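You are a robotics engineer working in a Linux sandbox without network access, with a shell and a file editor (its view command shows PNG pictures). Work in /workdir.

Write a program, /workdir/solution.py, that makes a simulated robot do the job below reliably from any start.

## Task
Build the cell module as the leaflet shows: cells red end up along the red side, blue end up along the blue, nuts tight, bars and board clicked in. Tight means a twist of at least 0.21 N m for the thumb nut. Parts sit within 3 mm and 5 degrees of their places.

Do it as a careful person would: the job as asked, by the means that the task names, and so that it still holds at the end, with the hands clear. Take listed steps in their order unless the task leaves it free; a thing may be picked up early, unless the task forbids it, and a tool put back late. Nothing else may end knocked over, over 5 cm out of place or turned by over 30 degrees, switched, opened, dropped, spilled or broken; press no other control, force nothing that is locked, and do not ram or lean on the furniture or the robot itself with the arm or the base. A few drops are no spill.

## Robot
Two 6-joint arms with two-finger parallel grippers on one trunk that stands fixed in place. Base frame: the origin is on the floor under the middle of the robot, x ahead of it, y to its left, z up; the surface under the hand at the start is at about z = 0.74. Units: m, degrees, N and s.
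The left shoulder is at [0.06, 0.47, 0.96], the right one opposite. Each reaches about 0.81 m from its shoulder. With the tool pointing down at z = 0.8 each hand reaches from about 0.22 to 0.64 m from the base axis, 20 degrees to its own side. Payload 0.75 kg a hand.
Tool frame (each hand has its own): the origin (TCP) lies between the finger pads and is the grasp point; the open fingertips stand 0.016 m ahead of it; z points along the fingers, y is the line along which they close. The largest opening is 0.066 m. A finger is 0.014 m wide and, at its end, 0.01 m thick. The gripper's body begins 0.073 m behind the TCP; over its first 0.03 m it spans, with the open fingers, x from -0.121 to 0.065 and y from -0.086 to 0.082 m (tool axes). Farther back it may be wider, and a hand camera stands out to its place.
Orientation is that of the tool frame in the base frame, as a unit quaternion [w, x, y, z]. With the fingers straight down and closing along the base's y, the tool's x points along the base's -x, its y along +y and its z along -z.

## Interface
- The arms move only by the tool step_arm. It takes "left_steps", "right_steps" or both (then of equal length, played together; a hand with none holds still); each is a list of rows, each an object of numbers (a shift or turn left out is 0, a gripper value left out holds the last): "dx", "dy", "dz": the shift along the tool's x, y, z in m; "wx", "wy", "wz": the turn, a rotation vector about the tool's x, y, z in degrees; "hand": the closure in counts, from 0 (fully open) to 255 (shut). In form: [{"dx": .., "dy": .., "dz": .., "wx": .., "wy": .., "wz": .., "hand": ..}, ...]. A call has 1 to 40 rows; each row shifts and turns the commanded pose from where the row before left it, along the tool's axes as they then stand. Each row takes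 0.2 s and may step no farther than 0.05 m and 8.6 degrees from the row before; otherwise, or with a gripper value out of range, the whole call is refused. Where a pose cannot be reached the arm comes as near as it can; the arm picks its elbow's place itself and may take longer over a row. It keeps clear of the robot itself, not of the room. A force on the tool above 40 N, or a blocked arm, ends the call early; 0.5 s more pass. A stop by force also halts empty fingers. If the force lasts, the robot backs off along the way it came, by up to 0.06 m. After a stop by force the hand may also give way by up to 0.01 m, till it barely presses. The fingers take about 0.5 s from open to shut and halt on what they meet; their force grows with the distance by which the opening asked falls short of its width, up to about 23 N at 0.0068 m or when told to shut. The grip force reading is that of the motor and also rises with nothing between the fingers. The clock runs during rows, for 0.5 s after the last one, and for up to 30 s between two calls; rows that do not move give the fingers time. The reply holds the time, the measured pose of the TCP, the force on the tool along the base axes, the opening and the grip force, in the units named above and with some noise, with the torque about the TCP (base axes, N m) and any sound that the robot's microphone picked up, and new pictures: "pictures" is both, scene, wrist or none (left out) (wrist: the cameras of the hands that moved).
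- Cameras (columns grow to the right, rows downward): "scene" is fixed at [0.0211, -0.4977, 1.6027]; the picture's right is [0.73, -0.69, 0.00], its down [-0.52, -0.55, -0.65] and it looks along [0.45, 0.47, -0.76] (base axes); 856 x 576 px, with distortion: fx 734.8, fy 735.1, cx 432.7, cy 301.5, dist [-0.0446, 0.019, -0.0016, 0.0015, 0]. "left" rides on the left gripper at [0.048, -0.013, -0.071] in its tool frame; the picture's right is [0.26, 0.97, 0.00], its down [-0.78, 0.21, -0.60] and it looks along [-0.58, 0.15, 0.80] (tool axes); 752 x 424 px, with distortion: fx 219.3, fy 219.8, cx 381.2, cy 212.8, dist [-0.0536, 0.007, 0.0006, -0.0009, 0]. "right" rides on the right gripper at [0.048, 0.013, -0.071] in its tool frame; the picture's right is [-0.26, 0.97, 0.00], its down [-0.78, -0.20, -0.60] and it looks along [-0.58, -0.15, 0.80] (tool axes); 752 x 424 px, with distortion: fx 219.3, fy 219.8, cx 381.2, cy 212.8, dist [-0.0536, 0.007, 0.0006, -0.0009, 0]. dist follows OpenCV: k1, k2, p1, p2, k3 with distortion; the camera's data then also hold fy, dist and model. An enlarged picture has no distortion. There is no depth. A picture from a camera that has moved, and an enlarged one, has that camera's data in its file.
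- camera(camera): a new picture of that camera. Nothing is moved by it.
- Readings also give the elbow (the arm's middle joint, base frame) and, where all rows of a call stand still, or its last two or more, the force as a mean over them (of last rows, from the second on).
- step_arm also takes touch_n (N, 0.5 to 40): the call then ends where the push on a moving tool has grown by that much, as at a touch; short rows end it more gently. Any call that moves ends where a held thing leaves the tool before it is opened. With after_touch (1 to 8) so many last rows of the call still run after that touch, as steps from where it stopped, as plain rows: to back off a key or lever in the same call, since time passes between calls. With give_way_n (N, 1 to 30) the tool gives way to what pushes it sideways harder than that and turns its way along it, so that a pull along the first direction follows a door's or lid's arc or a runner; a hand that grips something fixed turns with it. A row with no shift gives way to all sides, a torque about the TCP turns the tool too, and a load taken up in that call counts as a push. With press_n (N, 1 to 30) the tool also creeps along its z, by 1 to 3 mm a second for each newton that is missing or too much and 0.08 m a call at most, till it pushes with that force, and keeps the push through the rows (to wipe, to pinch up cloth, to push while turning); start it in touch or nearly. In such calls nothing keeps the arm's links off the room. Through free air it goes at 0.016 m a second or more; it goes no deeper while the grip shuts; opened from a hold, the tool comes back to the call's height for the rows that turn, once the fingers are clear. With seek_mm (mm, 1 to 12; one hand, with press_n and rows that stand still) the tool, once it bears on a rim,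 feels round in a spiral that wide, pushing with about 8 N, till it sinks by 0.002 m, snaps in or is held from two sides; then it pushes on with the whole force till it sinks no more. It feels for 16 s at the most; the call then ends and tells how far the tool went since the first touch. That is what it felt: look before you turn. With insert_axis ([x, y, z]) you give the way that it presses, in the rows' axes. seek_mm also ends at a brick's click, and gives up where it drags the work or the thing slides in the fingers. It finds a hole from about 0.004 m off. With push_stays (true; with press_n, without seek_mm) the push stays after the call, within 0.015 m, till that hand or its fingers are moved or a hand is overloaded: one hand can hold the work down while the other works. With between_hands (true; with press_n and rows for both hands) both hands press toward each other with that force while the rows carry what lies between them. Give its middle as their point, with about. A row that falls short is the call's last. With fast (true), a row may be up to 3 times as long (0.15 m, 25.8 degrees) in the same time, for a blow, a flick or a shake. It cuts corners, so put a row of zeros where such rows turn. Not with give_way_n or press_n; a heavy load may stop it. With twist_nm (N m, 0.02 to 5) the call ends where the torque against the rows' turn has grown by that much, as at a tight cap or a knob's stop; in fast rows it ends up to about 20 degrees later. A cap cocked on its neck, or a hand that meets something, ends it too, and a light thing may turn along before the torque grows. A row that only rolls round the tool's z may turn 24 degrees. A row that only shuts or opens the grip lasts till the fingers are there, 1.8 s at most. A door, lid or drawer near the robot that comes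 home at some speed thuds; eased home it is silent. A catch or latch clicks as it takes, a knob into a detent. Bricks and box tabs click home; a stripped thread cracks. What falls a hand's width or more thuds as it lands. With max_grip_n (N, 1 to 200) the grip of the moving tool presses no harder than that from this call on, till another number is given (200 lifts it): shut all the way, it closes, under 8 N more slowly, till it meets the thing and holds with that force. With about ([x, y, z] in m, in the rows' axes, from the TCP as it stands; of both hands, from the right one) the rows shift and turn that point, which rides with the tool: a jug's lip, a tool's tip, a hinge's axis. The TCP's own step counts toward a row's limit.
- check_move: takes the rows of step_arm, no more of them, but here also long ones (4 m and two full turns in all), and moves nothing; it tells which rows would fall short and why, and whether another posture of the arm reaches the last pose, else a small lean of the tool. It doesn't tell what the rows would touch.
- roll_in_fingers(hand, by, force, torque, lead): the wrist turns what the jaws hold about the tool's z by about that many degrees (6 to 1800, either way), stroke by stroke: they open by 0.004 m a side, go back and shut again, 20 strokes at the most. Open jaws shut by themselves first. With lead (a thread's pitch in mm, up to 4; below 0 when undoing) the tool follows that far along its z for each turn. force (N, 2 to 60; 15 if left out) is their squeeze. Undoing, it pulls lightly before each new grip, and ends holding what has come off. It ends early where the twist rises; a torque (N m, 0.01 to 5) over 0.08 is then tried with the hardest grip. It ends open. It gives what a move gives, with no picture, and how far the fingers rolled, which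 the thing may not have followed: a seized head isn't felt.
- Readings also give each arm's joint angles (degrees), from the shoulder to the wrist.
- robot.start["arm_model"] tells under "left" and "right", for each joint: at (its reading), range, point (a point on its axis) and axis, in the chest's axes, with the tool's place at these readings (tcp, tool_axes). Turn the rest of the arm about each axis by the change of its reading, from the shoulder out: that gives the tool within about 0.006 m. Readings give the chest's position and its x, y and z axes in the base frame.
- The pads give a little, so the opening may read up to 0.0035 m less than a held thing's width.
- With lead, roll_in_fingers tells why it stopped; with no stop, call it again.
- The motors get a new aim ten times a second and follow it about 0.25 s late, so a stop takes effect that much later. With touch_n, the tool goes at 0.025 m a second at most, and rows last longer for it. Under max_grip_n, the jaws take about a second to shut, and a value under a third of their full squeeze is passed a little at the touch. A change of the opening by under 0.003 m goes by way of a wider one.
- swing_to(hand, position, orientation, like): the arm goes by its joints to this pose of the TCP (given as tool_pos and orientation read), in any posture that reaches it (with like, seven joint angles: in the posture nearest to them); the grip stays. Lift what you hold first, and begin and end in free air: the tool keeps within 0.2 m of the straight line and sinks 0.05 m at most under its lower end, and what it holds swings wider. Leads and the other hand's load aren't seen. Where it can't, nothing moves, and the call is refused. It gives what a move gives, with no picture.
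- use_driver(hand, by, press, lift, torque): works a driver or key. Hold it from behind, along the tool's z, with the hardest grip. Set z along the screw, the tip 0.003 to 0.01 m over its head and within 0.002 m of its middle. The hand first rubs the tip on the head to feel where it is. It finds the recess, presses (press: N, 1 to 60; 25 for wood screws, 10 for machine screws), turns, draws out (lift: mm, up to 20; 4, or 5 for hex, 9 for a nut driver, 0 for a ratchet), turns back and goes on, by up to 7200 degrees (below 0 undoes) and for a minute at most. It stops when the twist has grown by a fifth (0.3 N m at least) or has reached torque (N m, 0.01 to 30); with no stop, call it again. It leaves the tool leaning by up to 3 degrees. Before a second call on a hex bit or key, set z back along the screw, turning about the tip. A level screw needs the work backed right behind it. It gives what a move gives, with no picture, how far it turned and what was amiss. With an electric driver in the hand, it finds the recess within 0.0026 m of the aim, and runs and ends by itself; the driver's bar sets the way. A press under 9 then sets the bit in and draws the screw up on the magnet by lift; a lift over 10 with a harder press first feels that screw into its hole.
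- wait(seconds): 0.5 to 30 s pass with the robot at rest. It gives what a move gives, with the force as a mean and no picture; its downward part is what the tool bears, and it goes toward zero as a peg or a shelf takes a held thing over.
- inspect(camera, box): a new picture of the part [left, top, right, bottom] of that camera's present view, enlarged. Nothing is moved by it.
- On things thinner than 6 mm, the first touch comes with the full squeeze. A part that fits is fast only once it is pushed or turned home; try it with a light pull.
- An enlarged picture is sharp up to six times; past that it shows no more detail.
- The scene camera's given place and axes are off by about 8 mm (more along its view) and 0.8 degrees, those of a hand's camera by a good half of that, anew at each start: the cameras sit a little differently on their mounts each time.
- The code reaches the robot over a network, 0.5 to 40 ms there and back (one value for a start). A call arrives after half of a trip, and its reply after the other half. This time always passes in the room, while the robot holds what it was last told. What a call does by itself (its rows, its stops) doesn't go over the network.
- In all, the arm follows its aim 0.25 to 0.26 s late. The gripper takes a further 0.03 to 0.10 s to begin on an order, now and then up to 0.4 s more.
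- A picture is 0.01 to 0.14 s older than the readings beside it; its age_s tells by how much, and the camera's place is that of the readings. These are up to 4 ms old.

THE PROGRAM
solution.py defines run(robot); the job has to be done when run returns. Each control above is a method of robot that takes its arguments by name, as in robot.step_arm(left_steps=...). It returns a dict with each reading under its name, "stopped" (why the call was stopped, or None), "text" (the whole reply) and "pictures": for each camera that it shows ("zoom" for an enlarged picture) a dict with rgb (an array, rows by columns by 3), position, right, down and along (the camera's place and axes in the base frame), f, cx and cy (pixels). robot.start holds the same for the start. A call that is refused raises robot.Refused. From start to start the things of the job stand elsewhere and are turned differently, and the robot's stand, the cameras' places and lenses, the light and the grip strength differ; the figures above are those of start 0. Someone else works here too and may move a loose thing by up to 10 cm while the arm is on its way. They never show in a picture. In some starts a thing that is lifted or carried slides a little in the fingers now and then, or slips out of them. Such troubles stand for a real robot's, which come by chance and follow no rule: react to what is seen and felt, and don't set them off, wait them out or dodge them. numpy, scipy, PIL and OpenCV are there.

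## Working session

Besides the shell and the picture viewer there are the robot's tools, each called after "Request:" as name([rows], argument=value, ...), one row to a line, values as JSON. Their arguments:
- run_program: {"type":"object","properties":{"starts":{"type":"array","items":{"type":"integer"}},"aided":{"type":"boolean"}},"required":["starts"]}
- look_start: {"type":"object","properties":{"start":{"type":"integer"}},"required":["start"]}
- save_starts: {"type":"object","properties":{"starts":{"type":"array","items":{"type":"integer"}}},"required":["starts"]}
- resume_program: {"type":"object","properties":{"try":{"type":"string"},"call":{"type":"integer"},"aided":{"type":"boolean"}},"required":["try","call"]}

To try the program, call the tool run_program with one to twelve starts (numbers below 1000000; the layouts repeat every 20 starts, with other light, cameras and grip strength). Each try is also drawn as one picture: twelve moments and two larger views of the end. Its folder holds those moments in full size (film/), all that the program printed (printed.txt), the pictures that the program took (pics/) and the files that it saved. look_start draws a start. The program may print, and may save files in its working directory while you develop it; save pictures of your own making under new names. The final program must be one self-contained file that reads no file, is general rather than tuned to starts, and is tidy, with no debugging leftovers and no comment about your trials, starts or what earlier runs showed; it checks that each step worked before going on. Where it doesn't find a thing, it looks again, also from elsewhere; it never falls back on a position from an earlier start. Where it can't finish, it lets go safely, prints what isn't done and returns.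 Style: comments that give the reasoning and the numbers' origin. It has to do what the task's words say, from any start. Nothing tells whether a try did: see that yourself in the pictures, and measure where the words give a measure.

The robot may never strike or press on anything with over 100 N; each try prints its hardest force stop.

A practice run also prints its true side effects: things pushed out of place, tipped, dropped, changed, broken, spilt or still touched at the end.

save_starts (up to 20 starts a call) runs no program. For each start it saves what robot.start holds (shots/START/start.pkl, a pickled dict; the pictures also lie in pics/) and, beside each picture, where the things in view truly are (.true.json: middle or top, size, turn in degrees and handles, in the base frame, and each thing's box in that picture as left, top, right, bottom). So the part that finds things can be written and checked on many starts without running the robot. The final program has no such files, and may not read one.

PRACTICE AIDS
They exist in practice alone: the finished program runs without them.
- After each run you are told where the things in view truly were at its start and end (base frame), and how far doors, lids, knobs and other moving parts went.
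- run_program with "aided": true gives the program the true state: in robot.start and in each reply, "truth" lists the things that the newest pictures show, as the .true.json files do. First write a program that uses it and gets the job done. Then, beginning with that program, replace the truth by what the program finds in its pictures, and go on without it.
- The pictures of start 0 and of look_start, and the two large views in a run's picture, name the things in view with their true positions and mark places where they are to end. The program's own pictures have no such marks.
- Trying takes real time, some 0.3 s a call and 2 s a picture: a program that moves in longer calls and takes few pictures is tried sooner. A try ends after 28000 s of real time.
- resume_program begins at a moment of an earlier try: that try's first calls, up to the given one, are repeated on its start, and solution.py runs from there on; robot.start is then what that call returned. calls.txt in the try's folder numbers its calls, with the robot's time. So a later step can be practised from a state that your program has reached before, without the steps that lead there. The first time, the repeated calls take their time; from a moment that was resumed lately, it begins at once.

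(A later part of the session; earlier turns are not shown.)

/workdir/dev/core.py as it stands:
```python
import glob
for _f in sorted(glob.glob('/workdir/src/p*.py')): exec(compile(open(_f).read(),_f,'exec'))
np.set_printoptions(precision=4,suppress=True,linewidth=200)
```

```bash
cd /workdir && sed -n 1,360p src/p9_job.py
```

```text
# ---------------------------------------------------------------- the job

# Spots on a hand's own side (x, y), with the camera's distance and the hand's roll for each. The first
# set covers the work area; the second looks behind things and out to the table's edges.
SURVEY = ((0.37, 0.04, 0.36, 0), (0.6, 0.04, 0.36, 30), (0.57, 0.33, 0.35, -45), (0.38, 0.33, 0.36, -100),
          (0.28, 0.14, 0.3, -60), (0.45, 0.14, 0.3, 80))
FARTHER = ((0.3, 0.5, 0.34, 0), (0.55, 0.52, 0.34, 40), (0.7, 0.3, 0.32, 0), (0.68, 0.1, 0.3, -50),
           (0.5, 0.0, 0.28, -90), (0.5, 0.25, 0.28, 100))
# In mm: the top's upper face over the table, the height over it at which a nut meets the thread, and its pitch.
DECK, THREAD, LEAD = 80.9, 8, 1.25
# A stroke of three quarters of a turn: the jaws then shut across any offset that the last stroke
# had along them, so the nut stays on the wrist's axis and the module isn't walked over the table.
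STROKE = 270 * DEG
# In N m. The task asks for 0.21 at the nut, and the wrist's reading includes up to 0.15 of friction.
# A weak grip may slip on the nut before TIGHT is read; a reading that stays over FIRM then has to do.
TIGHT, FIRM = 0.4, 0.3
# The parts that click in, and where they are pressed.
CLICKING = {"red bar": "bar's back", "blue bar": "bar's back", "board": "board's edge"}


class Seat:
    """A part's place in the module: its pose on the holder, how far below its rim that lies (both
    given in mm), and the push in N that takes it home."""

    def __init__(self, kind, place, depth, force, rest=np.eye(4)):
        self.kind, self.local, self.rest = kind, shift(*np.array(place) * MM) @ rest, rest
        self.depth, self.force, self.part = depth * MM, force, None


def leaflet_steps():
    """The leaflet's steps, in order; the seats within one step may be filled in any order."""
    return {
        "cooling strip": [Seat("strip", (0, 0, 6), 14, 4)],
        "cells, red end up": [Seat("cell", (x, -SOCKETS_Y, 6), 14, 4) for x in SOCKETS_X],
        "cells, blue end up": [Seat("cell", (x, SOCKETS_Y, 6), 14, 4, FLIP) for x in SOCKETS_X],
        "top holder": [Seat("top", (0, 0, 68), 21, 6)],
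        "nuts": [Seat("nut", (s * STUDS_X, 0, DECK + THREAD), 7.5, 4) for s in SIDES],
        "bars": [Seat("red bar", (0, -FRAMES_Y, DECK), 4.8, 18), Seat("blue bar", (0, FRAMES_Y, DECK), 4.8, 18)],
        "board": [Seat("board", (0, 0, 89), 10, 18)],
    }


class Job:
    def __init__(self, robot):
        self.robot, self.world, self.steps = robot, Map(), leaflet_steps()
        self.arms = [Arm(robot, self.world, side) for side in ("left", "right")]
        self.arms[0].other, self.arms[1].other = self.arms[::-1]
        self.to_do, self.clues, self.shunned, self.missing = list(self.steps), [], [], 0

    @property
    def holder(self):
        if self.world.lacks("holder"):
            raise Trouble("the black holder isn't to be seen")
        return self.world.parts("holder")[0]

    def loose(self, kind):
        return [part for part in self.world.parts(kind) if part.parent is None]

    def filled(self, kinds):
        return [seat for step in self.steps.values() for seat in step if seat.part and seat.kind in kinds]

    def snaps(self):
        return sum(arm.snaps for arm in self.arms)

    def note(self, *words):
        pass

    def show(self, view):
        pass

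    # ------------------------------------------------------------ looking

    def look(self, arm):
        return self.world.study(arm.view(), fallen=True)

    def look_at(self, arm, spot, distance, roll):
        """Bring a camera over a spot on the table, if the arm can. Returns whether it did."""
        tool = arm.viewpoint(np.array([*spot[:2], TABLE]), distance, roll * arm.outward * DEG)
        if tool is not None:
            arm.travel(tool, 0, hand=None if arm.held else WIDEST)
        return tool is not None

    def nearest_arm(self, spot):
        return self.arms[int(spot[1] < 0)]

    def survey(self):
        """Each hand maps its half of the table, which also calibrates its arm and camera."""
        for arm in self.arms[::-1]:
            for n, (x, y, distance, roll) in enumerate(SURVEY):
                if self.look_at(arm, (x, arm.outward * y), distance, roll):
                    view = arm.view()
                    if n in (0, 3):
                        arm.find_mount(view)
                    self.world.study(view)

    def lacking(self):
        return sum(self.world.lacks(kind) for kind in SHAPES if kind != "leaflet")

    def search(self):
        """Look for what the map lacks: first where it was last known to be, then all over the table."""
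        views = [(self.nearest_arm(spot), spot, 0.33, roll) for spot in self.clues for roll in (0, 80, -80)]
        arms = self.arms if self.clues and self.clues[0][1] > 0 else self.arms[::-1]
        for places in (SURVEY, FARTHER):
            views += [(arm, (x, arm.outward * y), distance, roll) for arm in arms for x, y, distance, roll in places]
        self.clues = []
        for n, (arm, spot, distance, roll) in enumerate(views):
            if self.lacking() and self.look_at(arm, spot, distance, roll):
                self.look(arm)
                if n >= 2:
                    self.world.tumbled |= {kind for kind in HOLDS if kind in SHAPES and self.world.lacks(kind)}
        self.missing = self.lacking()
        self.note("searched", [kind for kind in SHAPES if self.world.lacks(kind)])

    def watch(self, arm):
        """Look at the held part and at what lies under it on the table. Returns the view."""
        view = arm.view()
        if arm.held not in self.world.study(view, fallen=True):
            self.find_held(view, arm)
        return view

    def find_held(self, view, arm):
        """A held part that doesn't show where it was has slid or swung in the fingers, so it is sought
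        farther afield. Returns whether it was found."""
        doubt = self.world.doubt.copy()
        for slide, pivot in ((5 * MM, 10 * DEG), (9 * MM, 30 * DEG)):
            self.loosen_held(arm, slide, pivot)
            if self.world.locate(view, arm.held, strict=True) == THERE:
                self.note("slid", gap(arm.held.local, inv(arm.grasp.local)))
                return True
            self.world.doubt = doubt.copy()
        self.note("held part not found")
        return False

    def spot_held(self, looker, holder):
        """Look at a held part up in the air, with either hand's camera. Returns whether it showed."""
        view = looker.view()
        found = self.world.locate(view, holder.held) == THERE or self.find_held(view, holder)
        self.show(view)
        return found

    def check_module(self, arm):
        """If the last picture didn't show the module where the map has it, find it anew from above."""
        bodies = [self.holder] + [seat.part for seat in self.filled(["top"])]
        verdicts = [self.world.verdicts.get(part, UNSEEN) for part in bodies]
        members = [part for part, verdict in self.world.verdicts.items() if verdict == THERE and part.parent in bodies]
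        if THERE in verdicts or max(verdicts) == UNSEEN or len(members) > 2 * (GONE in verdicts):
            return
        for slide, roll in itertools.product((0.008, 0.025, 0.06), (0, 70)):
            if self.look_at(arm, self.holder.middle, 0.36, roll) and self.world.seek(arm.view(), bodies[-1], slide):
                self.look(arm)
                break
        raise Trouble("the module wasn't where it had been seen")

    # ------------------------------------------------------------ taking and leaving

    def approach(self, arm, part, way, opening):
        """Look at a part before the hand comes nearer: it may have been moved, or another put beside it."""
        where = part.middle
        self.look(arm)
        if part not in self.world.parts():
            self.clues.append(where)
            raise Trouble(f"the {part.kind} was no longer where it had been seen")
        if not clearance(Solid(hand_shape(round(opening / MM) - 4), part.pose @ way), self.world.solids(but=[part])):
            raise Trouble(f"there was no room for the fingers beside the {part.kind}")

    def take(self, arm, part, station, grasp):
        tool = station.best(arm, grasp)[1]
        opening, way = grasp.opening(tool, station.where, True), inv(part.pose) @ tool
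        arm.travel(tool, 0.11, hand=WIDEST)
        self.approach(arm, part, way, opening)
        arm.descend(part.pose @ way, 0.036, 0.11, hand=opening)
        self.approach(arm, part, way, opening)
        arm.descend(part.pose @ way, 0.008, 0.036, pace=0.008)
        arm.descend(part.pose @ way, 0, 0.008, pace=0.004)
        if norm(gap(arm.tool.pose, part.pose @ way)[:3]) > 3 * MM:
            arm.glide(part.pose @ way, pace=0.004)
        self.close_on(arm, part, grasp, opening)
        arm.descend(arm.tool.pose, 0.03, 0, pace=0.008)
        self.watch(arm)

    def close_on(self, arm, part, grasp, opening):
        """The jaws centre the part and square it up; along the pads it stays where it was."""
        ideal, pinch = inv(grasp.local), shift(*grasp.pinch)
        off = min((gap(inv(arm.tool.pose) @ part.pose @ same @ pinch, ideal @ pinch) for same in alike(part.kind)),
                  key=norm)
        arm.grip(0)
        self.note("took", part.kind, off, arm.opening)
        if not arm.grips(grasp.width):
            arm.grip(opening)
            raise Trouble(f"the {part.kind} wasn't between the fingers")
        arm.held, arm.grasp, arm.fumbled = part, grasp, False
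        local = nudged(ideal @ pinch, off * (1, 0, 1, 0, 1, 0)) @ inv(pinch)
        self.world.attach(part, arm.tool, local, np.zeros((6, 6)))
        self.loosen_held(arm, 1.2 * MM, 2.5 * DEG)

    def loosen_held(self, arm, slide, pivot):
        """A held part can slide along the pads and pivot between them; it gives little in other ways."""
        lever = carry(arm.held.local[:3, 3] - PINCH)
        twist = 0.8 if arm.held.kind.endswith("bar") else 0.15
        doubt = spread(slide, 0.15 * slide, slide, 0.15 * pivot, pivot, twist * pivot)
        self.world.loosen(arm.held, lever @ doubt @ lever.T)

    def let_go(self, arm, parent, where, doubt):
        """Leave the held part at a pose in the parent's frame."""
        arm.relax()
        part, arm.held = arm.held, None
        arm.grip(arm.grasp.width + 5.5 * MM)
        self.world.attach(part, parent, where, doubt)
        return part

    def set_down(self, arm, station):
        part = arm.held
        where = station.best(arm, arm.grasp)[1] @ part.local
        arm.travel(where @ inv(part.local), 0.075)
        self.loosen_held(arm, MM, 2 * DEG)
        if not self.world.bare(self.watch(arm), Solid(part.shape, where)):
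            self.shunned.append(where[:3, 3])
            raise Trouble(f"something lay where the {part.kind} was to be put down")
        arm.descend(where @ inv(part.local), 6 * MM, 0.075)
        arm.sink(where @ inv(part.local), 2)
        where[:2, 3] += (part.middle - apply(where, part.shape.middle))[:2]
        self.let_go(arm, None, where, flat_doubt(2 * MM, 2 * DEG))
        arm.descend(arm.tool.pose, 0.035, 0, pace=0.008)
        self.look(arm)

    def shove(self, part):
        """Where no grasp is to be had, put the shut fingertips on a part and drag it to where one is."""
        others, crown = self.world.solids(but=[part]), apply(part.pose, part.shape.skin)
        crown = crown[crown[:, 2] > crown[:, 2].max() - 2 * MM]
        points = [crown.mean(0)] + [crown[norm(crown - arm.shoulder, axis=1).argmin()] for arm in self.arms]
        stations = [Station("point", shift(*0.7 * point + 0.3 * points[0]), others) for point in points]
        cost, arm, grasp, station = min((choose(self.arms, [s]) + (s,) for s in stations), key=first)
        if cost == np.inf:
            raise Trouble(f"the {part.kind} lies where no hand can touch it")
        tool, room, moves = station.best(arm, grasp)[1], clearance(part, others), []
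        for angle in np.arange(0, 360, 20) * DEG:
            way = [shift(*rz(angle)[:, 0] * length) for length in (0.01, 0.025, 0.04)]
            rooms = [clearance(Solid(part.shape, m @ part.pose), others, 0.04) for m in way]
            hand = Solid(hand_shape(0), way[-1] @ tool)
            if min(rooms) >= min(room, 3 * MM) and clearance(hand, others):
                moves.append((arm.strain(hand.pose) - 100 * sum(rooms), way[-1]))
        cost, move = min(moves, key=first, default=(np.inf, None))
        if cost == np.inf:
            raise Trouble(f"the {part.kind} is hemmed in")
        way = inv(part.pose) @ tool
        self.note("shove", part.kind, arm.side, grasp.tilt, part.middle, move[:3, 3])
        arm.travel(tool, 0.07, hand=WIDEST)
        self.approach(arm, part, way, 4 * MM)
        arm.descend(part.pose @ way, 0.008, 0.07, hand=0)
        arm.sink(part.pose @ way, 2)
        arm.glide(shift(z=-2 * MM) @ move @ arm.tool.pose, pace=0.003, free=False)
        arm.relax()
        arm.descend(arm.tool.pose, 0.035, 0, pace=0.006)
        part.local = move @ part.local
        self.lose(part)

    def lay_aside(self, arm):
        """Put the held part down, upright if it can stand and the hand can manage that."""
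        for rest, _, _ in RESTS[arm.held.kind][::-1 if arm.held.kind == "board" else 1]:
            spots = sorted(self.spots(arm.held, rest), key=lambda spot: least([arm], [spot], arm.grasp))
            for spot in spots:
                if spot.best(arm, arm.grasp)[0] < np.inf:
                    return self.set_down(arm, spot)
        raise Trouble(f"there is no room to put the {arm.held.kind} down")

    def hand_over(self, giver, grasp, offer, way):
        """Turn a part over: the other hand takes it from another side."""
        taker, part = giver.other, giver.held
        way, opening = giver.grasp.local @ way, min(grasp.width + 0.012, WIDEST)
        giver.travel(offer, 0)
        self.loosen_held(giver, MM, 2 * DEG)
        self.spot_held(giver, giver)
        if giver.slid():
            return
        taker.parked = False
        taker.swing(part.pose @ way @ shift(z=-STANDOFF), hand=WIDEST)
        giver.offering, seen = True, False
        try:
            for back, last in ((0.04, False), (0.01, True)):
                seen |= self.spot_held(taker, giver)
                if giver.slid() or last and not seen:
                    raise Trouble(f"the {part.kind} didn't hang as it should in the other hand")
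                taker.glide(part.pose @ way @ shift(z=-back), pace=0.008, hand=opening)
            taker.glide(part.pose @ way, pace=0.004)
            self.close_on(taker, part, grasp, opening)
        finally:
            # Whichever hand is left without the part draws back, before the other moves.
            giver.offering, giver.fumbled, idle = False, not taker.held, giver if taker.held else taker
            idle.held = None
            idle.grip(idle.opening + 0.009)
            idle.glide(idle.tool.pose @ shift(z=-0.05), pace=0.01, free=False)
            idle.park()

    def insert(self, arm, seat, station):
        """Steer the held part into its seat by sight; where it lands on the rim, lift it and aim anew."""
        part, planned, allowance = arm.held, arm.held.local, np.zeros(2)
        local = inv(self.holder.pose) @ station.best(arm, arm.grasp)[1] @ planned

        def aim(aside=0):
            return self.holder.pose @ shift(*allowance + aside) @ local @ inv(part.local)

        def misfit():
            offset = gap(part.pose @ inv(seat.rest), self.holder.pose @ local @ inv(seat.rest))
            return both(self.holder.pose[:3, :3].T) @ offset

        # A cell is lined up above the others, and keeps 3 mm off the last one and off the strip's pad.
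        cell, low = seat.kind == "cell", seat.depth + 0.014
        aside = 3 * MM * cell * np.array([1, np.sign(seat.local[1, 3])])
        heights = (CELL_LENGTH + 0.022, CELL_LENGTH + 0.007, low) if cell else (seat.depth + 0.04, low)
        arm.travel(aim(aside), heights[0])
        self.loosen_held(arm, MM, 2 * DEG)
        self.watch(arm)
        self.check_module(arm)
        if arm.slid(planned):
            return
        for start, to in itertools.pairwise(heights):
            arm.descend(aim(aside), to, start)
        for _ in range(8):
            self.watch(arm)
            arm.descend(aim(), seat.depth + 6 * MM, low, pace=0.004)
            self.note("above", misfit())
            self.misfit = misfit
            snaps = arm.snaps
            height = arm.sink(aim(), seat.force, seat.depth)
            self.misfit = None
            self.note("sunk", misfit(), arm.snaps - snaps)
            if arm.snaps > snaps:
                break
            arm.relax()
            self.world.loosen(self.holder, flat_doubt(MM, 0.7 * DEG))
            self.loosen_held(arm, 0.7 * MM, 2 * DEG)
            self.watch(arm)
            self.note("seen", misfit())
            if -5 * MM < misfit()[2] < min(3 * MM, seat.depth / 3):
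                break
            # Friction makes the hand stray the same way in each descent.
            allowance[:] = np.clip(allowance - 0.3 * misfit()[:2], -1.5 * MM, 1.5 * MM)
            arm.descend(aim(), low + 0.01, height, pace=0.004)
            arm.descend(aim(), low, low + 0.01, pace=0.004)
        else:
            raise Trouble(f"the {seat.kind} wouldn't go in")
        seat.part = self.let_go(arm, self.holder, local, spread(*[0.5 * MM] * 3, DEG, DEG, 0.5 * DEG))
        arm.descend(arm.tool.pose, 0.035, 0, pace=0.008)
        self.look(arm)
        self.note("left", misfit(), "verdict", self.world.verdicts.get(part), self.snaps())
        self.confirm(arm, seat)

    def confirm(self, arm, seat):
        """A part that the last picture doesn't show in its seat is looked for there from other sides,
        and counts as lost if that seat is seen to be empty."""
        part, verdicts = seat.part, [self.world.verdicts.get(seat.part, UNSEEN)]
        for roll in (0, 70, -70):
            if THERE not in verdicts and self.look_at(arm, part.middle, 0.33, roll):
                self.look(arm)
                self.check_module(arm)
                verdicts.append(self.world.verdicts.get(part, UNSEEN))
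        if THERE not in verdicts and GONE in verdicts:
            self.lose(part)
```

```bash
cd /workdir && sed -n 361,720p src/p9_job.py
```

```text
            seat.part = None
            raise Trouble(f"the {seat.kind} didn't stay in its seat")

    def lose(self, part):
        self.clues.append(part.middle)
        self.world.tumbled.add(part.kind)
        self.world.remove(part)

    def press(self, seat):
        """Press a part home with fingers that hold nothing; a hand that grips it easily tears the catch open."""
        part = seat.part
        station = Station(CLICKING[seat.kind], part.pose, self.world.solids(but=[part]), seating=True)
        cost, arm, grasp = choose(self.arms, [station])
        if cost == np.inf:
            raise Trouble(f"no hand can press on the {seat.kind}")
        way = inv(part.pose) @ station.best(arm, grasp)[1]
        arm.travel(part.pose @ way, 0.04, hand=WIDEST)
        self.look(arm)
        self.check_module(arm)
        arm.descend(part.pose @ way, 0.008, 0.04, pace=0.006, hand=grasp.width)
        height = arm.sink(part.pose @ way, seat.force)
        arm.descend(arm.tool.pose, 0.035, 0, pace=0.006)
        self.note("pressed", seat.kind, arm.side, grasp.tilt, grasp.width, height, self.snaps())

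    # ------------------------------------------------------------ the nuts

    def loosen_module(self, pivot, slide, spin):
        lever = carry(self.holder.pose[:3, 3] - pivot)
        self.world.loosen(self.holder, lever @ spread(slide, slide, 0, 0, 0, spin) @ lever.T)

    def draw_near(self, seat):
        """A nut needs an upright hand. Where neither reaches so far, pull the module nearer by that stud."""
        def pinch():
            return apply(self.holder.pose, (seat.local[0, 3], 0, 0.095))

        arm = min(self.arms, key=lambda arm: norm((pinch() - arm.chain.foot()[:3, 3])[:2]))
        away = (pinch() - arm.chain.foot()[:3, 3]) * (1, 1, 0)
        # An upright hand reaches 0.59 m at the studs' height, and works well up to 0.02 m short of that.
        if norm(away) < 0.578:
            return
        for tilt in np.arange(8, 41, 4) * DEG:
            way = hand_pose((0, 0, 0), np.arctan2(away[1], away[0]), tilt) @ shift(*-PINCH)
            if arm.strain(shift(*pinch()) @ way) < 1:
                break
        arm.travel(shift(*pinch()) @ way, 0.06, hand=0.045)
        self.look(arm)
        arm.descend(shift(*pinch()) @ way, 0, 0.06, pace=0.008)
        arm.grip(0)
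        before = apply(arm.tool.pose, PINCH)
        arm.glide(shift(*-(norm(away) - 0.565) * unit(away)) @ arm.tool.pose, pace=0.003, free=False)
        arm.relax()
        # The module's drag pulls the soft arm aside, so it counts where the hand got to.
        moved = (apply(arm.tool.pose, PINCH) - before) * (1, 1, 0)
        self.holder.correct(np.r_[moved, 0, 0, 0])
        self.loosen_module(pinch(), 5 * MM, 0.3 * DEG * norm(moved) / MM)
        self.note("drawn", arm.opening, moved)
        arm.grip(0.045)
        arm.descend(arm.tool.pose, 0.09, 0)
        self.look(arm)

    def slack(self, nut):
        """How far a nut still stands over the top."""
        return nut.local[2, 3] - DECK * MM

    def screw(self, seat, leave=None):
        """Turn a nut down till it leaves no more than so much slack or, without that, till it is tight."""
        self.draw_near(seat)
        nut, grasp = seat.part, grasps("nut")[0]
        cost, arm, _ = choose(self.arms, [Station("nut", nut.pose, [], seating=True)], grasp)
        if cost == np.inf:
            raise Trouble("no hand can stand upright over a nut")

        def over(spot, wrist):
            # 3 mm higher than on the table, so that the fingertips clear the bars' frames.
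            tool = shift(*spot[:2], nut.pose[2, 3] + 3 * MM) @ grasp.local
            return tool @ pose(rz(wrist - arm.solve(tool)[5]))

        # The camera tells the nut's height best with the top in the same picture.
        inward = self.holder.pose @ seat.local @ pose(rz(np.pi * (seat.local[0, 3] > 0))) @ grasp.local
        inward, opening = np.clip(arm.solve(inward)[5], -STROKE / 2, STROKE / 2), grasp.width + 0.012
        arm.travel(over(nut.middle, inward), 0.04, hand=opening)
        self.look(arm)
        self.check_module(arm)
        arm.descend(over(nut.middle, inward), 0.012, 0.04, pace=0.008)
        anchor = None
        for _ in range(16):
            self.look(arm)
            self.note("slack", self.slack(nut) / MM, self.holder.pose[:3, 3], yaw_of(self.holder.pose) / DEG)
            if leave is not None and self.slack(nut) < leave:
                return
            arm.roll(-STROKE / 2 - arm.chain.q[5], 22 * DEG)
            # The place of the first grip is surer than the camera, unless the module has crept since.
            spot = nut.middle
            if anchor is not None:
                spot += np.clip((arm.chain.tool_at(anchor) @ arm.tool.local)[:3, 3] - spot, -1.2 * MM, 1.2 * MM)
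            base = over(spot, -STROKE / 2)
            arm.descend(base, 0, arm.height_over(base), pace=0.004)
            arm.grip(0)
            anchor = arm.chain.q if anchor is None else anchor
            self.note("grip", arm.opening, gap(arm.tool.pose, base))
            if not arm.grips(grasp.width):
                arm.grip(opening)
                raise Trouble("the nut wasn't between the fingers")
            begin = arm.chain.q[5]
            tight = self.stroke(arm, base, near=self.slack(nut) < 2 * MM and leave is None)
            nut.correct(np.r_[0, 0, -LEAD * MM * (arm.chain.q[5] - begin) / (2 * np.pi), 0, 0, 0])
            self.world.loosen(nut, spread(0, 0, 0.5 * MM, 0, 0, 0))
            self.loosen_module(nut.pose[:3, 3], MM, (4 if tight else 1) * DEG)
            arm.relax()
            arm.grip(opening)
            arm.descend(arm.tool.pose, 0.013, 0, pace=0.006)
            arm.roll(inward - arm.chain.q[5], 22 * DEG)
            if tight:
                self.look(arm)
                self.note("done", self.slack(nut) / MM, self.holder.pose[:3, 3], yaw_of(self.holder.pose) / DEG)
                # The camera tells the slack to about a millimetre.
                if self.slack(nut) < 2 * MM:
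                    return
                raise Trouble("a nut jammed on its way down")
        raise Trouble("a nut wouldn't run down")

    def stroke(self, arm, base, near):
        """Turn the gripped nut by one stroke. While it runs free, that goes in one sweep, under a light
        push that starts the thread; after that in short steps, reading the twist. Returns whether it is tight."""
        if not near:
            arm.push(base, 3)
            if not arm.roll(STROKE, 15 * DEG, 0.15):
                return False
        height, firm = arm.height_over(base), 0
        while arm.chain.q[5] < STROKE / 2:
            arm.roll((8 if arm.twist() < 0.18 else 3) * DEG, 4.1 * DEG)
            self.note("  ", arm.chain.q[5] / DEG, arm.twist())
            firm += arm.twist() > FIRM
            # Pads that slip on the nut also let the hand sink, and it must stay over the bars' frames.
            sunk = height - arm.height_over(base) > 2.5 * MM
            if arm.twist() > TIGHT or firm > 20 or sunk:
                self.note("firm", firm, height, arm.height_over(base))
                return arm.twist() > TIGHT or firm > 2
        return False

    # ------------------------------------------------------------ routes

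    def target(self, seat):
        solids = self.world.solids(but=[arm.held for arm in self.arms])
        return Station(seat.kind, self.holder.pose @ seat.local, solids, seat.depth + 0.012, seating=True)

    def spots(self, part, rest):
        """Stations in the middle of the table at which a part can be left with room all round it."""
        others, points = self.world.solids(but=[part]), apply(rest, part.shape.points)
        outline = np.array([(x, y, 0.01) for x, y in itertools.product(*np.linspace(points.min(0), points.max(0), 4).T[:2])])
        places = np.array(list(itertools.product(np.arange(0.34, 0.57, 0.03), np.arange(-0.45, 0.46, 0.03), [TABLE])))
        upright = part.kind in ROUND and abs(rest[2, 2]) > 0.9
        for yaw in [0] if upright else np.arange(0, 360 if part.kind == "top" else 180, 30) * DEG:
            covered = (places[:, None] + outline @ rz(yaw).T).reshape(-1, 3)
            room = np.min([solid.distance(covered) for solid in others]
                          + [norm((covered - spot)[:, :2], axis=1) for spot in self.shunned], 0)
            for place in places[room.reshape(len(places), -1).min(1) > 0.03]:
                yield Station(part.kind, pose(rz(yaw), place) @ rest, others)

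    def by_way_of_table(self, part, seat, target, arms, before=(), only=None):
        """Cost, arm, grasp and first spot of the best way to the seat with a stop on the table, or else
        with two, for these arms and the stations that they serve first."""
        # The board can't stand by itself.
        spots = list(self.spots(part, seat.rest)) if part.kind != "board" else []
        for station, arm, grasp in itertools.product(before, arms, grasps(part.kind)):
            station.best(arm, grasp)
        best = best_stop(arms, before, spots, target, only)
        for last in sorted(spots, key=lambda spot: least(self.arms, [spot, target]))[:12:4]:
            onward = choose(self.arms, [last, target])[0] + DETOUR
            if best[0] == np.inf and onward < np.inf:
                cost, *way = best_stop(arms, before, spots, last, only)
                best = (cost + onward, *way)
        return best

    def takings(self, taker, target):
        """The grasps with which a hand may take a part over, with the cost from there on, best first."""
        ideal, listed = choose(self.arms, [target])[0], []
        for grasp in grasps(target.kind):
            if (target.where @ grasp.local)[2, 2] < -0.8:
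                by_table = np.inf if target.kind == "board" else ideal + DETOUR + 1
                listed.append((grasp.cost + min(target.best(taker, grasp)[0], by_table), grasp))
        return [entry for entry in sorted(listed, key=first) if entry[0] < np.inf]

    def relays(self, giver, giving, target):
        """Those takings that can follow a grasp; failing them, grasps from which the giver can take it back."""
        yield from ((cost, grasp) for cost, grasp in self.takings(giver.other, target) if passes(giving, grasp))
        backs = self.takings(giver, target)
        for grasp in sorted(grasps(target.kind), key=lambda grasp: grasp.cost):
            if passes(giving, grasp):
                yield from itertools.islice(((cost + grasp.cost + 2 * DETOUR, grasp) for cost, back in backs
                                             if passes(grasp, back)), 1)

    def by_way_of_hands(self, source, target, giver):
        """Cost, arm and grasp of the best way to take up a part that the other hand has to take over."""
        best, rest = (np.inf, None, None), choose(self.arms, [target])[0] + 2 * DETOUR
        for bound, _, grasp in sorted(choices([giver], [source], None), key=first):
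            cost = grasp.cost + source.best(giver, grasp)[0] if bound + rest < best[0] else np.inf
            if cost + rest < best[0]:
                onward = next(self.relays(giver, grasp, target), [np.inf])[0]
                best = min(best, (cost + onward + 2 * DETOUR, giver, grasp), key=first)
        return best

    def fetch(self, seat):
        """Take up the loose part that is the easiest to bring to this seat."""
        if seat.kind == "nut":
            self.draw_near(seat)
        target = self.target(seat)
        sources = {part: Station(part.kind, part.pose, self.world.solids(but=[part]), picking=True)
                   for part in self.loose(seat.kind)}
        parts = sorted(sources, key=lambda part: least(self.arms, [sources[part]]))
        upness = {part: part.pose[:3, 2] @ target.where[:3, 2] for part in parts}
        nearest = sorted(parts, key=lambda part: least(self.arms, [sources[part], target]))
        routes = [choose(self.arms, [sources[part], target]) + (part,) for part in nearest[:3]]
        for n, part in enumerate([part for part in parts if upness[part] > 0.3][:3]):
            if min(map(first, routes)) > choose(self.arms, [target])[0] + DETOUR + 2 + 10 * n:
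                routes.append(self.by_way_of_table(part, seat, target, self.arms, [sources[part]])[:3] + (part,))
        for part in [part for part in parts if upness[part] < 0.98][:3]:
            routes += [self.by_way_of_hands(sources[part], target, arm) + (part,) for arm in self.arms]
        cost, arm, grasp, part = min(routes, key=first, default=(np.inf, None, None, None))
        if not parts:
            raise Trouble(f"no {seat.kind} is to be seen")
        if cost == np.inf:
            return self.shove(parts[0])
        self.note("fetch", seat.kind, arm.side, grasp.tilt, "cost", cost, part.middle)
        self.take(arm, part, sources[part], grasp)

    def deliver(self, arm, seat):
        """Bring the held part one leg nearer to its seat."""
        target, detour = self.target(seat), (np.inf,)
        cost = choose([arm], [target], arm.grasp)[0]
        if cost > choose(self.arms, [target])[0] + DETOUR and (target.where @ arm.grasp.local)[2, 2] < -0.5:
            detour = self.by_way_of_table(arm.held, seat, target, [arm], only=arm.grasp)
        self.note("deliver", arm.side, arm.grasp.tilt, cost, detour[0])
        if detour[0] < cost:
            return self.set_down(arm, detour[3])
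        if cost < np.inf:
            return self.insert(arm, seat, target)
        # A part that hangs badly, or that the other hand has just failed to take, is taken up afresh.
        if arm.slid() or arm.fumbled:
            return self.lay_aside(arm)
        for _, grasp in self.relays(arm, arm.grasp, target):
            cost, offer, way = meeting(arm, grasp)
            if cost < np.inf:
                return self.hand_over(arm, grasp, offer, way)
        raise Trouble(f"there is no way to bring the {seat.kind} to its seat")

    # ------------------------------------------------------------ the whole of it

    def recover(self):
        """After a trouble: forget what has fallen from a hand, and lift the hands clear."""
        for arm in self.arms:
            if arm.held:
                arm.grip(0)
                if arm.empty():
                    self.lose(arm.held)
                    arm.held = None
            arm.rise()

    def persist(self, action, *arguments, tries=5):
        """Do something, and after a trouble recover and do it again."""
        for attempt in range(tries):
            try:
                if attempt:
                    self.recover()
                return action(*arguments)
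            except (Trouble, self.robot.Refused) as trouble:
                self.note("TROUBLE", trouble)
                last = trouble
                for arm in self.arms:
                    arm.mishaps.append(arm.tool.pose)
        raise Trouble(str(last))

    def advance(self, seat):
        holding = [arm for arm in self.arms if arm.held]
        if holding:
            return self.deliver(holding[0], seat)
        self.missing = min(self.missing, self.lacking())
        if self.lacking() > self.missing or not self.loose(seat.kind):
            self.search()
        self.fetch(seat)

    def fill(self, seat):
        """A part takes five legs at the most; the others are for one that slips on the way."""
        for arm in self.arms:
            arm.mishaps.clear()
        for _ in range(20):
            if seat.part:
                return
            self.mark()
            self.persist(self.advance, seat)
        raise Trouble(f"the {seat.kind} didn't get to its seat")

    def mark(self):
        pass

    def click_in(self, seat):
        """Each of these parts has to have snapped once more than it has popped. While the count is
        short, they are pressed, the latest first and most often."""
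        self.fill(seat)
        filled = self.filled(CLICKING)
        for suspect in ([seat] * 2 + filled[::-1]) * 3:
            if self.snaps() < len(filled):
                self.mark()
                self.persist(self.press, suspect)
        if self.snaps() < len(filled):
            raise Trouble(f"the {seat.kind} wouldn't stay clicked in")

    def fasten(self, one, other):
        """One nut alone would tip the top up at the far stud, so the first is left a turn short till the
        second is tight. Tightening either adds to the load on both; the last pass proves it."""
        for seat, leave in ((one, 1.3 * MM), (other, None), (one, None), (other, None)):
            self.fill(seat)
            self.mark()
            self.persist(self.screw, seat, leave)

    def build(self):
        self.persist(self.survey)
        while self.to_do:
            seats = self.steps[self.to_do[0]]
            if seats[0].kind == "nut":
                self.fasten(*seats)
            for seat in seats:
                (self.click_in if seat.kind in CLICKING else self.fill)(seat)
            self.to_do.pop(0)

    def put_away(self):
        """Leave on the table whatever a hand still holds, and take both hands out of the way."""
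        self.recover()
        for arm in self.arms:
            if arm.held:
                self.lay_aside(arm)
        for arm in self.arms:
            arm.park()


def run(robot):
    job = Job(robot)
    for stage in (job.build, functools.partial(job.persist, job.put_away)):
        try:
            stage()
        except Trouble as trouble:
            print(f"Stopped: {trouble}.")
    print("Not done: " + "; ".join(job.to_do) + "." if job.to_do else "The module is built.")
```

```bash
cd /workdir && cat dev/harness.py dev/snap.py dev/rs.py dev/o.py dev/L dev/S dev/ed.py
```

```text
"""dev-only: logging robot, overlays, checkpoints"""
import sys,time,pickle,os,traceback,re
sys.path.insert(0,'/workdir/dev')
os.environ['OMP_NUM_THREADS']=os.environ['OPENBLAS_NUM_THREADS']='1'
import core
from core import *
LOG=None
def fmt(x):
    if isinstance(x,np.ndarray) and x.shape==(6,): return '[%.1f %.1f %.1f|%.1f %.1f %.1f]'%tuple(x*[1e3,1e3,1e3,57.3,57.3,57.3])
    if isinstance(x,np.ndarray) and x.shape==(3,): return '(%.1f %.1f %.1f)'%tuple(x*1e3)
    if isinstance(x,float): return '%.4g'%x
    if isinstance(x,str) and 'clock' in x: return short(x)
    return str(x)
def short(t): return ' / '.join(l for l in t.split('\n') if l.strip() and not re.match(r'(left_|right_|chest|clock|(left|right) joints allow)',l))[:400]
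def log(*a): print(*map(fmt,a),file=LOG,flush=True)
class Spy:
    def __init__(s,r,n=0): s.r=r;s.start=r.start;s.Refused=r.Refused;s.n=n;s.clock=0
    def __getattr__(s,name):
        f=getattr(s.r,name)
        def g(**k):
            s.n+=1;r=f(**k);s.clock=r.get('clock',s.clock)
            if name=='inspect' and 'heard' in r['text']: log('  !#%d'%s.n,'inspect',re.findall('heard.*',r['text']))
            if name not in('inspect',):
                side=k.get('hand') or ('left' if 'left_steps' in k else 'right')
                o={a:b for a,b in k.items() if not a.endswith('_steps') and a not in('position','orientation','like','insert_axis','hand')}
                t=short(r['text'])
                print('  #%d t=%.0f'%(s.n,s.clock),name,side[0],len(k.get(side+'_steps',[])),o or '',r[side+'_tool_pos'],'F',r[side+'_ft_force'],'w',r[side+'_grip_width'],t,file=CALLS,flush=True)
                if 'heard' in t or r['stopped']: log('  !#%d'%s.n,t)
            return r
        return g
M=[];R=[]
def marks(o):
    if not len(o.points) or not hasattr(o,'weights'): return np.zeros((0,3))
    m=o.misses()[0];return np.c_[o.view.project(apply(o.solid.pose,o.points)),np.where(o.weights>0,np.where(abs(m)<1.5,0,1),2)]
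def report(self,view,part,o,ag,shown,me):
    new=getattr(part,'score',0)
    if part is not None: part.score=0
    if not new or ag>.7: M.append(marks(o))
    if part is not None and (new and ag>.7 or not new and (ag<.7 or me<.5 or part.parent is not None and not isinstance(part.parent,Part))): R.append('%s%s=%.2f/%.2f/%.1f'%('+'*bool(new),part.kind,ag,me,shown))
Map.report=report
Map.report_slide=lambda p,b,o,r:log("   SLIDE#%d"%SPY[0].n,p.kind,b[0,3]*1e3,"%.2f->%.2f"%(o.agreement(),r.agreement()),len(o.points),len(r.points))
Map.report_bare=lambda s,*a:log("   bare",*a)
_study=Map.study;SPY=[None]
def show(view):
    im=view.rgb.copy();im[view.free==0]=im[view.free==0]//4*3+(20,0,0)
    for m in M:
        for x,y,c in m: cv2.circle(im,(int(x*16),int(y*16)),11,[(0,255,0),(255,255,0),(255,0,255)][int(c)],-1,cv2.LINE_AA,4)
    cv2.putText(im,str(SPY[0].n),(5,20),0,.7,(0,255,255),2)
    cv2.imwrite('o%04d.jpg'%SPY[0].n,im[...,::-1],[1,88])
def study(self,view,*a,**k):
    before=self.parts();r=_study(self,view,*a,**k);show(view)
    gone=[p.kind for p in before if p not in self.parts()]
    if R or gone: log('   look#%d'%SPY[0].n,len(r),*R,('GONE',gone) if gone else '')
    M.clear();R.clear();return r
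def jshow(self,view): show(view);log('   look#%d'%SPY[0].n,*R);M.clear();R.clear()
Job.show=jshow
_view_of=Limb.view_of;JOB=[None]
def view_of(self,picture):
    if JOB[0]: dump((JOB[0],self.side,picture),'s%04d.pkl'%SPY[0].n)
    return _view_of(self,picture)
Limb.view_of=view_of
Map.study=study
Job.note=lambda self,*a:log('%d t=%.0f'%(SPY[0].n,SPY[0].clock),*a)
def step_note(self,goal):
    m=getattr(JOB[0],'misfit',None)
    if m: print('      goal %.1f'%(goal*1e3),fmt(m()),file=CALLS,flush=True)
Arm.step_note=step_note
class P(pickle.Pickler):
    def persistent_id(s,o):
        if isinstance(o,Spy): return 'robot'
        if isinstance(o,Shape): return ('shape',[k for k in SHAPES if SHAPES[k] is o][0])
        if isinstance(o,Grasp): return ('grasp',o.kind,grasps(o.kind).index(o))
class U(pickle.Unpickler):
    def persistent_load(s,i): return SPY[0] if i=='robot' else SHAPES[i[1]] if i[0]=='shape' else grasps(i[1])[i[2]]
def dump(o,f):
    job=JOB[0];job.misfit=None;t=job.world.templates;job.world.templates={}
    for a in job.arms: a.reply={k:v for k,v in a.reply.items() if k!='pictures'}
    P(open(f,'wb')).dump(o);job.world.templates=t
def checkpoint(job): dump(job,'ck%04d.pkl'%SPY[0].n);log('CHECKPOINT',SPY[0].n)
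Job.mark=lambda self:checkpoint(self)
def whole(robot,resume=None):
    job=begin(robot,resume)
    if resume: Job.survey=lambda self:None
    for stage in (job.build,functools.partial(job.persist,job.put_away)):
        try: stage()
        except Trouble as t: log('STOPPED',t);print('Stopped',t)
        except Exception: log(traceback.format_exc());print('CRASH')
    log('END',job.to_do,job.snaps(),'cpu %.0f'%time.process_time());print('left',job.to_do)
def begin(robot,resume=None):
    global LOG,CALLS
    LOG=open('log.txt','w');CALLS=open('spy.txt','w');SPY[0]=Spy(robot)
    if resume:
        SPY[0].n=int(re.search(r'ck(\d+)',resume).group(1));JOB[0]=U(open('/workdir/runs/'+resume,'rb')).load()
    else: JOB[0]=Job(SPY[0])
    return JOB[0]
from harness import *
import harness
class Dummy: n=0;clock=0
SPY[0]=Dummy();harness.LOG=sys.stdout
def snap(run,start,n):
    job,side,pic=U(open(f'/workdir/runs/{run}_start{start}/s{n:04d}.pkl','rb')).load();SPY[0].n=n
    return job,[a for a in job.arms if a.side==side][0],pic
"""re-study snapshots: rs.py run start n [run start n ...] -> v/a.png"""
from snap import *
from vis import grid
import glob
os.chdir('/tmp');ims=[];a=sys.argv[1:]
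for run,start,n in zip(a[::3],a[1::3],a[2::3]):
    have=np.array([int(f[-8:-4]) for f in glob.glob(f'/workdir/runs/{run}_start{start}/s[0-9]*.pkl')]);n=int(have[np.abs(have-int(n)).argmin()])
    job,arm,pic=snap(run,start,n);v=arm.view_of(pic);job.world.study(v,True)
    if arm.held: log('held',gap(arm.held.local,inv(arm.grasp.local)))
    ims.append(cv2.imread('/tmp/o%04d.jpg'%n)[...,::-1])
grid(ims,2,'/workdir/v/a.png')
import sys,cv2,numpy as np,glob,os
from vis import grid
d=glob.glob(f'/workdir/runs/{sys.argv[1]}_start{sys.argv[2]}')[0]
have=np.array([int(f[-8:-4]) for f in glob.glob(d+'/o*.jpg')])
ims=[cv2.imread(f'{d}/o{have[np.abs(have-int(n)).argmin()]:04d}.jpg')[...,::-1] for n in sys.argv[3:]]
grid(ims,2,'/workdir/v/a.png')
#!/bin/bash
cat /workdir/runs/$1_start$2/log.txt | grep -v CHECKP | awk '{ if ($3 ~ /^-?[0-9]/ && NF==4) printf "%s:%.2f ", $3,$4; else print }' | cut -c1-${3:-1200}
#!/bin/bash
# summary of a run: troubles, sounds, end
for d in /workdir/runs/$1_start*; do echo "== $(basename $d)"; grep -E "TROUBLE|STOPPED|END|Error|searched|pop|crack|thud|drawn" $d/log.txt | cut -c1-${2:-150} | head -${3:-14}; done
def sub(f,a,b,n=1):
    f=f if '/' in f or f.endswith('.py') else __import__('glob').glob(f'/workdir/src/{f}*.py')[0]
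    s=open(f).read();assert s.count(a)==n,(f,a,s.count(a));open(f,'w').write(s.replace(a,b))
def cut(f,a,b,new):
    f=f if '/' in f or f.endswith('.py') else __import__('glob').glob(f'/workdir/src/{f}*.py')[0]
    s=open(f).read();assert s.count(a)==1,(f,a,s.count(a));i=s.index(a);j=s.index(b,i+1) if b else len(s);open(f,'w').write(s[:i]+new+s[j:])
```

```bash
cd /workdir && cat dev/t18.py; cat dev/mock.py; ls runs/023_start50 | head -80; tail -40 runs/023_start50/log.txt
```

```text
"""how often can a part not be picked after a random move of 4-10 cm?"""
from tv import *
import collections,sys
LEAF=pickle.load(open('leaf.pkl','rb'));rng=np.random.default_rng(0)
N=collections.Counter();F=collections.Counter();bad=[]
ORDER=['strip','cell','top','nut','red bar','blue bar','board']
class R: pass
for i in range(int(sys.argv[1]),20,2):
    r=R();r.start=pickle.load(open(f'/workdir/shots/{i}/start.pkl','rb'));job=Job(r)
    P=truth(i)+[Part('leaflet',LEAF[i])]
    for p in P:
        if p.kind not in ORDER or p.pose[2,3]>.743 and p.kind=='cell': continue
        others=[q.snapshot() for q in P if q is not p and (q.kind not in ORDER or ORDER.index(q.kind)>=ORDER.index(p.kind)) and not(p.kind=='board' and q.kind=='stand')]
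        for k in range(8):
            a=rng.uniform(0,2*np.pi);d=rng.uniform(.04,.1);w=nudged(p.pose,np.r_[d*np.cos(a),d*np.sin(a),0,0,0,rng.uniform(-.1,.1)])
            body=Solid(SHAPES['stand'],w@shift(z=-.006)) if p.kind=='board' else Solid(p.shape,w)
            if clearance(body,others)<.008 or w[0,3]<.23 or (inv(LEAF[i])@w)[2,3]<0 and abs((inv(LEAF[i])@w)[0,3])<.22: continue
            c=choose(job.arms,[Station(p.kind,w,others+[body]*(p.kind=='board'),picking=True)])
            N[p.kind]+=1
            if c[0]==np.inf:
                F[p.kind]+=1;free=choose(job.arms,[Station(p.kind,w,[],picking=True)])[0]
                print(i,p.kind,w[:2,3].round(3),round(yaw_of(w)/DEG),'reach %.3f'%min(norm((w[:3,3]-x.shoulder)[:2]) for x in job.arms),'gap %.0f'%(clearance(body,others,.05)*1e3),'alone %.1f'%free,flush=True);bad.append((i,p.kind,w))
print({k:(F[k],N[k]) for k in N});pickle.dump(bad,open('/tmp/bad%s.pkl'%sys.argv[1],'wb'))
"""kinematic dry run of the planner on saved layouts, with the true map and no pictures"""
from tv import *
import sys,traceback
class Mock:
    Refused=Exception
    def __init__(s,st):
        s.start=st;s.p={k:pose_in(st,k) for k in('left','right')};s.w={k:.066 for k in s.p};s.rows=0;s.job=None;s.low=1;s.where=''
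    def reply(s):
        r={'stopped':None,'text':''}
        for k,p in s.p.items():
            r[k+'_tool_pos']=p[:3,3];r[k+'_orientation']=np.roll(Rotation.from_matrix(p[:3,:3]).as_quat(),1);r[k+'_grip_width']=s.w[k];r[k+'_joint angles']=[0]*7
        return r
    def swing_to(s,**k): return s.reply()
    def step_arm(s,**k):
        for side in s.p:
            for row in k.get(side+'_steps',[]):
                d=np.array([row.get(n,0) for n in('dx','dy','dz','wx','wy','wz')]);s.rows+=1
                assert norm(d[:3])<.05 and norm(d[3:])<8.6
                s.p[side]=s.p[side]@pose(turn(d[3:]*DEG),d[:3])
                if 'hand' in row: s.w[side]=.066*(1-row['hand']/255) if row['hand']<255 else s.width
                if CHECK:
                    arm=[a for a in s.job.arms if a.side==side][0]
                    hand=Solid(hand_shape(round(s.w[side]/MM)),s.p[side])
                    obs=[p.snapshot() for p in s.job.world.parts() if p not in(arm.held,arm.other.held,s.part)]
                    c=clearance(hand,obs+[Solid(hand_shape(round(s.w[arm.other.side]/MM)),s.p[arm.other.side])])
                    if c<s.low: s.low=c;s.where=[f.name for f in traceback.extract_stack() if 'p9' in f.filename][-1]+':'+s.kind
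        return s.reply()
import os;CHECK=int(os.environ.get('CHECK',0));TOPPLE=int(os.environ.get('TOPPLE',0))
Arm.BIAS=Arm.BAND=np.zeros(6)
Arm.learn_friction=lambda *a:None
def sink(self,base,force,*a): self.glide(base);self.snaps+=force>10;return 0.
Arm.sink=sink
Arm.view=lambda *a:None;Map.bare=lambda *a:True;Job.check_module=lambda *a:None;Job.screw=lambda s,seat,l:s.draw_near(seat)
Arm.roll=lambda *a:None;Job.confirm=lambda *a:None
Map.study=lambda self,*a,**k:self.parts();Map.locate=lambda *a,**k:THERE
_c=Job.close_on
def close_on(self,arm,part,grasp,*a): self.robot.width=grasp.width-MM;return _c(self,arm,part,grasp,*a)
Job.close_on=close_on
_t=Job.take
def take(self,arm,part,*a): self.robot.part=part;return _t(self,arm,part,*a)
Job.take=take
def go(i):
    st=pickle.load(open(f'/workdir/shots/{i}/start.pkl','rb'));R=Mock(st);job=R.job=Job(R);out=[];t=time.time();R.part=None
    for p in truth(i): job.world.add(p,np.eye(6)*1e-8)
    def note(self,*a):
        if a[0]=='TROUBLE': out.append(' !%s '%a[1])
        if a[0]=='fetch': out.append(' %s:'%(a[1][:2]))
        if a[0]=='deliver': out.append('>%s%d'%(a[1][0],a[2])+('T' if a[4]<a[3] else 'H' if a[3]==np.inf else '(%.0f)'%a[3]*int(a[3]>4)))
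    Job.note=note
    if TOPPLE:
        for k in('strip','red bar','board','nut','cell'):
            p=job.world.parts(k)[0];p.local=pose(rz(yaw_of(p.pose)),[*p.pose[:2,3],TABLE])@RESTS[k][-1][0]
            if k=='board': job.world.remove(job.world.parts('stand')[0])
    Job.survey=Job.search=lambda s:None
    _f=Job.fill
    def fill(s,seat): R.kind=seat.kind;_f(s,seat)
    Job.fill=fill
    try: job.build();job.put_away()
    except Trouble as e: out.append(' STOP %s '%e)
    Job.fill=_f
    print(i,'%.0fs rows %.0fs low %.1f %s'%(time.time()-t,R.rows*.2,R.low/MM,R.where),''.join(out),flush=True)
if __name__=='__main__':
    for i in (map(int,sys.argv[1:]) if sys.argv[1:] else range(20)): go(i)
calls.txt
ck0028.pkl
ck0039.pkl
ck0061.pkl
ck0072.pkl
ck0095.pkl
ck0107.pkl
ck0120.pkl
ck0132.pkl
ck0155.pkl
ck0167.pkl
ck0180.pkl
ck0192.pkl
ck0215.pkl
ck0227.pkl
ck0240.pkl
ck0252.pkl
ck0275.pkl
ck0287.pkl
ck0300.pkl
ck0321.pkl
ck0333.pkl
ck0346.pkl
ck0367.pkl
ck0379.pkl
ck0392.pkl
ck0413.pkl
ck0425.pkl
ck0438.pkl
ck0459.pkl
ck0470.pkl
ck0495.pkl
ck0506.pkl
ck0526.pkl
ck0602.pkl
ck0614.pkl
film
film.png
log.txt
o0005.jpg
o0007.jpg
o0009.jpg
o0011.jpg
o0013.jpg
o0015.jpg
o0018.jpg
o0020.jpg
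o0022.jpg
o0024.jpg
o0026.jpg
o0028.jpg
o0032.jpg
o0034.jpg
o0039.jpg
o0043.jpg
o0045.jpg
o0057.jpg
o0061.jpg
o0065.jpg
o0067.jpg
o0072.jpg
o0076.jpg
o0079.jpg
o0091.jpg
o0095.jpg
o0100.jpg
o0102.jpg
o0107.jpg
o0111.jpg
o0120.jpg
o0125.jpg
o0127.jpg
o0132.jpg
o0136.jpg
o0139.jpg
o0151.jpg
o0155.jpg
o0160.jpg
o0162.jpg
o0167.jpg
   look#512 4 nut=0.83/0.97/0.7 
513 t=874 above [-0.9 0.6 12.7|0.1 0.1 -0.1]
520 t=879 sunk [0.3 -0.5 -1.9|0.0 -0.1 -0.2] 0
   look#522 1 nut=1.00/0.98/0.7 
522 t=880 seen [0.2 -0.5 -1.6|0.2 0.0 -0.1]
526 t=884 left [-0.5 -0.4 -0.4|0.7 -0.0 -0.0] verdict 3 0
CHECKPOINT 526
532 t=891 slack 7.413 (376.3 -101.1 739.8) 10.47
535 t=896 grip 0.029 [-0.6 0.6 -1.5|0.3 0.1 0.2]
542 t=906 slack 6.397 (376.3 -101.0 739.8) 10.77
545 t=912 grip 0.0293 [0.3 -0.4 -0.4|-0.2 -0.0 0.0]
552 t=923 slack 5.423 (376.3 -101.2 739.8) 10.73
555 t=928 grip 0.0292 [-0.1 -0.4 -2.1|0.0 -0.0 -0.0]
562 t=939 slack 4.525 (376.3 -101.3 739.8) 10.7
565 t=945 grip 0.0292 [-0.1 -0.3 -1.0|-0.2 0.2 -0.1]
572 t=956 slack 3.562 (376.3 -101.2 739.8) 10.77
575 t=962 grip 0.0287 [0.9 -0.3 -0.6|0.0 -0.1 -0.2]
582 t=974 slack 2.539 (376.4 -101.2 739.8) 10.79
585 t=979 grip 0.0283 [-0.5 -0.6 -1.2|0.0 -0.1 -0.0]
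592 t=990 slack 1.595 (376.2 -101.5 739.8) 11.03
595 t=996 grip 0.0285 [0.6 -0.7 0.0|0.0 -0.0 0.4]
602 t=1008 slack 0.6958 (376.1 -101.6 739.8) 11.06
CHECKPOINT 602
602 t=1008 fetch nut right 8 cost 4.738 (644.2 -294.8 749.1)
612 t=1026 took nut [-0.5 -0.2 -0.2|-0.2 -0.2 0.2] 0.0289
   look#614 3 nut=1.00/1.00/0.7 
CHECKPOINT 614
614 t=1028 deliver right 8 inf 4.455
  !#615 heard: thud / stopped in row 11 (right hand): the held thing left the tool; the commanded pose is now the measured one
615 t=1032 TROUBLE the right arm was stopped: stopped in row 11 (right hand): the held thing left the tool; the commanded pose is now the measured one
   look#618 5 +nut=0.85/0.73/0.9 
618 t=1035 searched []
618 t=1035 fetch nut right 40 cost 22.9 (715.0 -181.4 749.2)
   look#621 1 leaflet=0.61/0.87/0.9 
621 t=1040 TROUBLE there was no room for the fingers beside the nut
622 t=1042 TROUBLE no nut lies where a hand can take it
622 t=1042 TROUBLE no nut lies where a hand can take it
622 t=1042 TROUBLE no nut lies where a hand can take it
STOPPED no nut lies where a hand can take it
END ['nuts', 'bars', 'board'] 0 cpu 140
```

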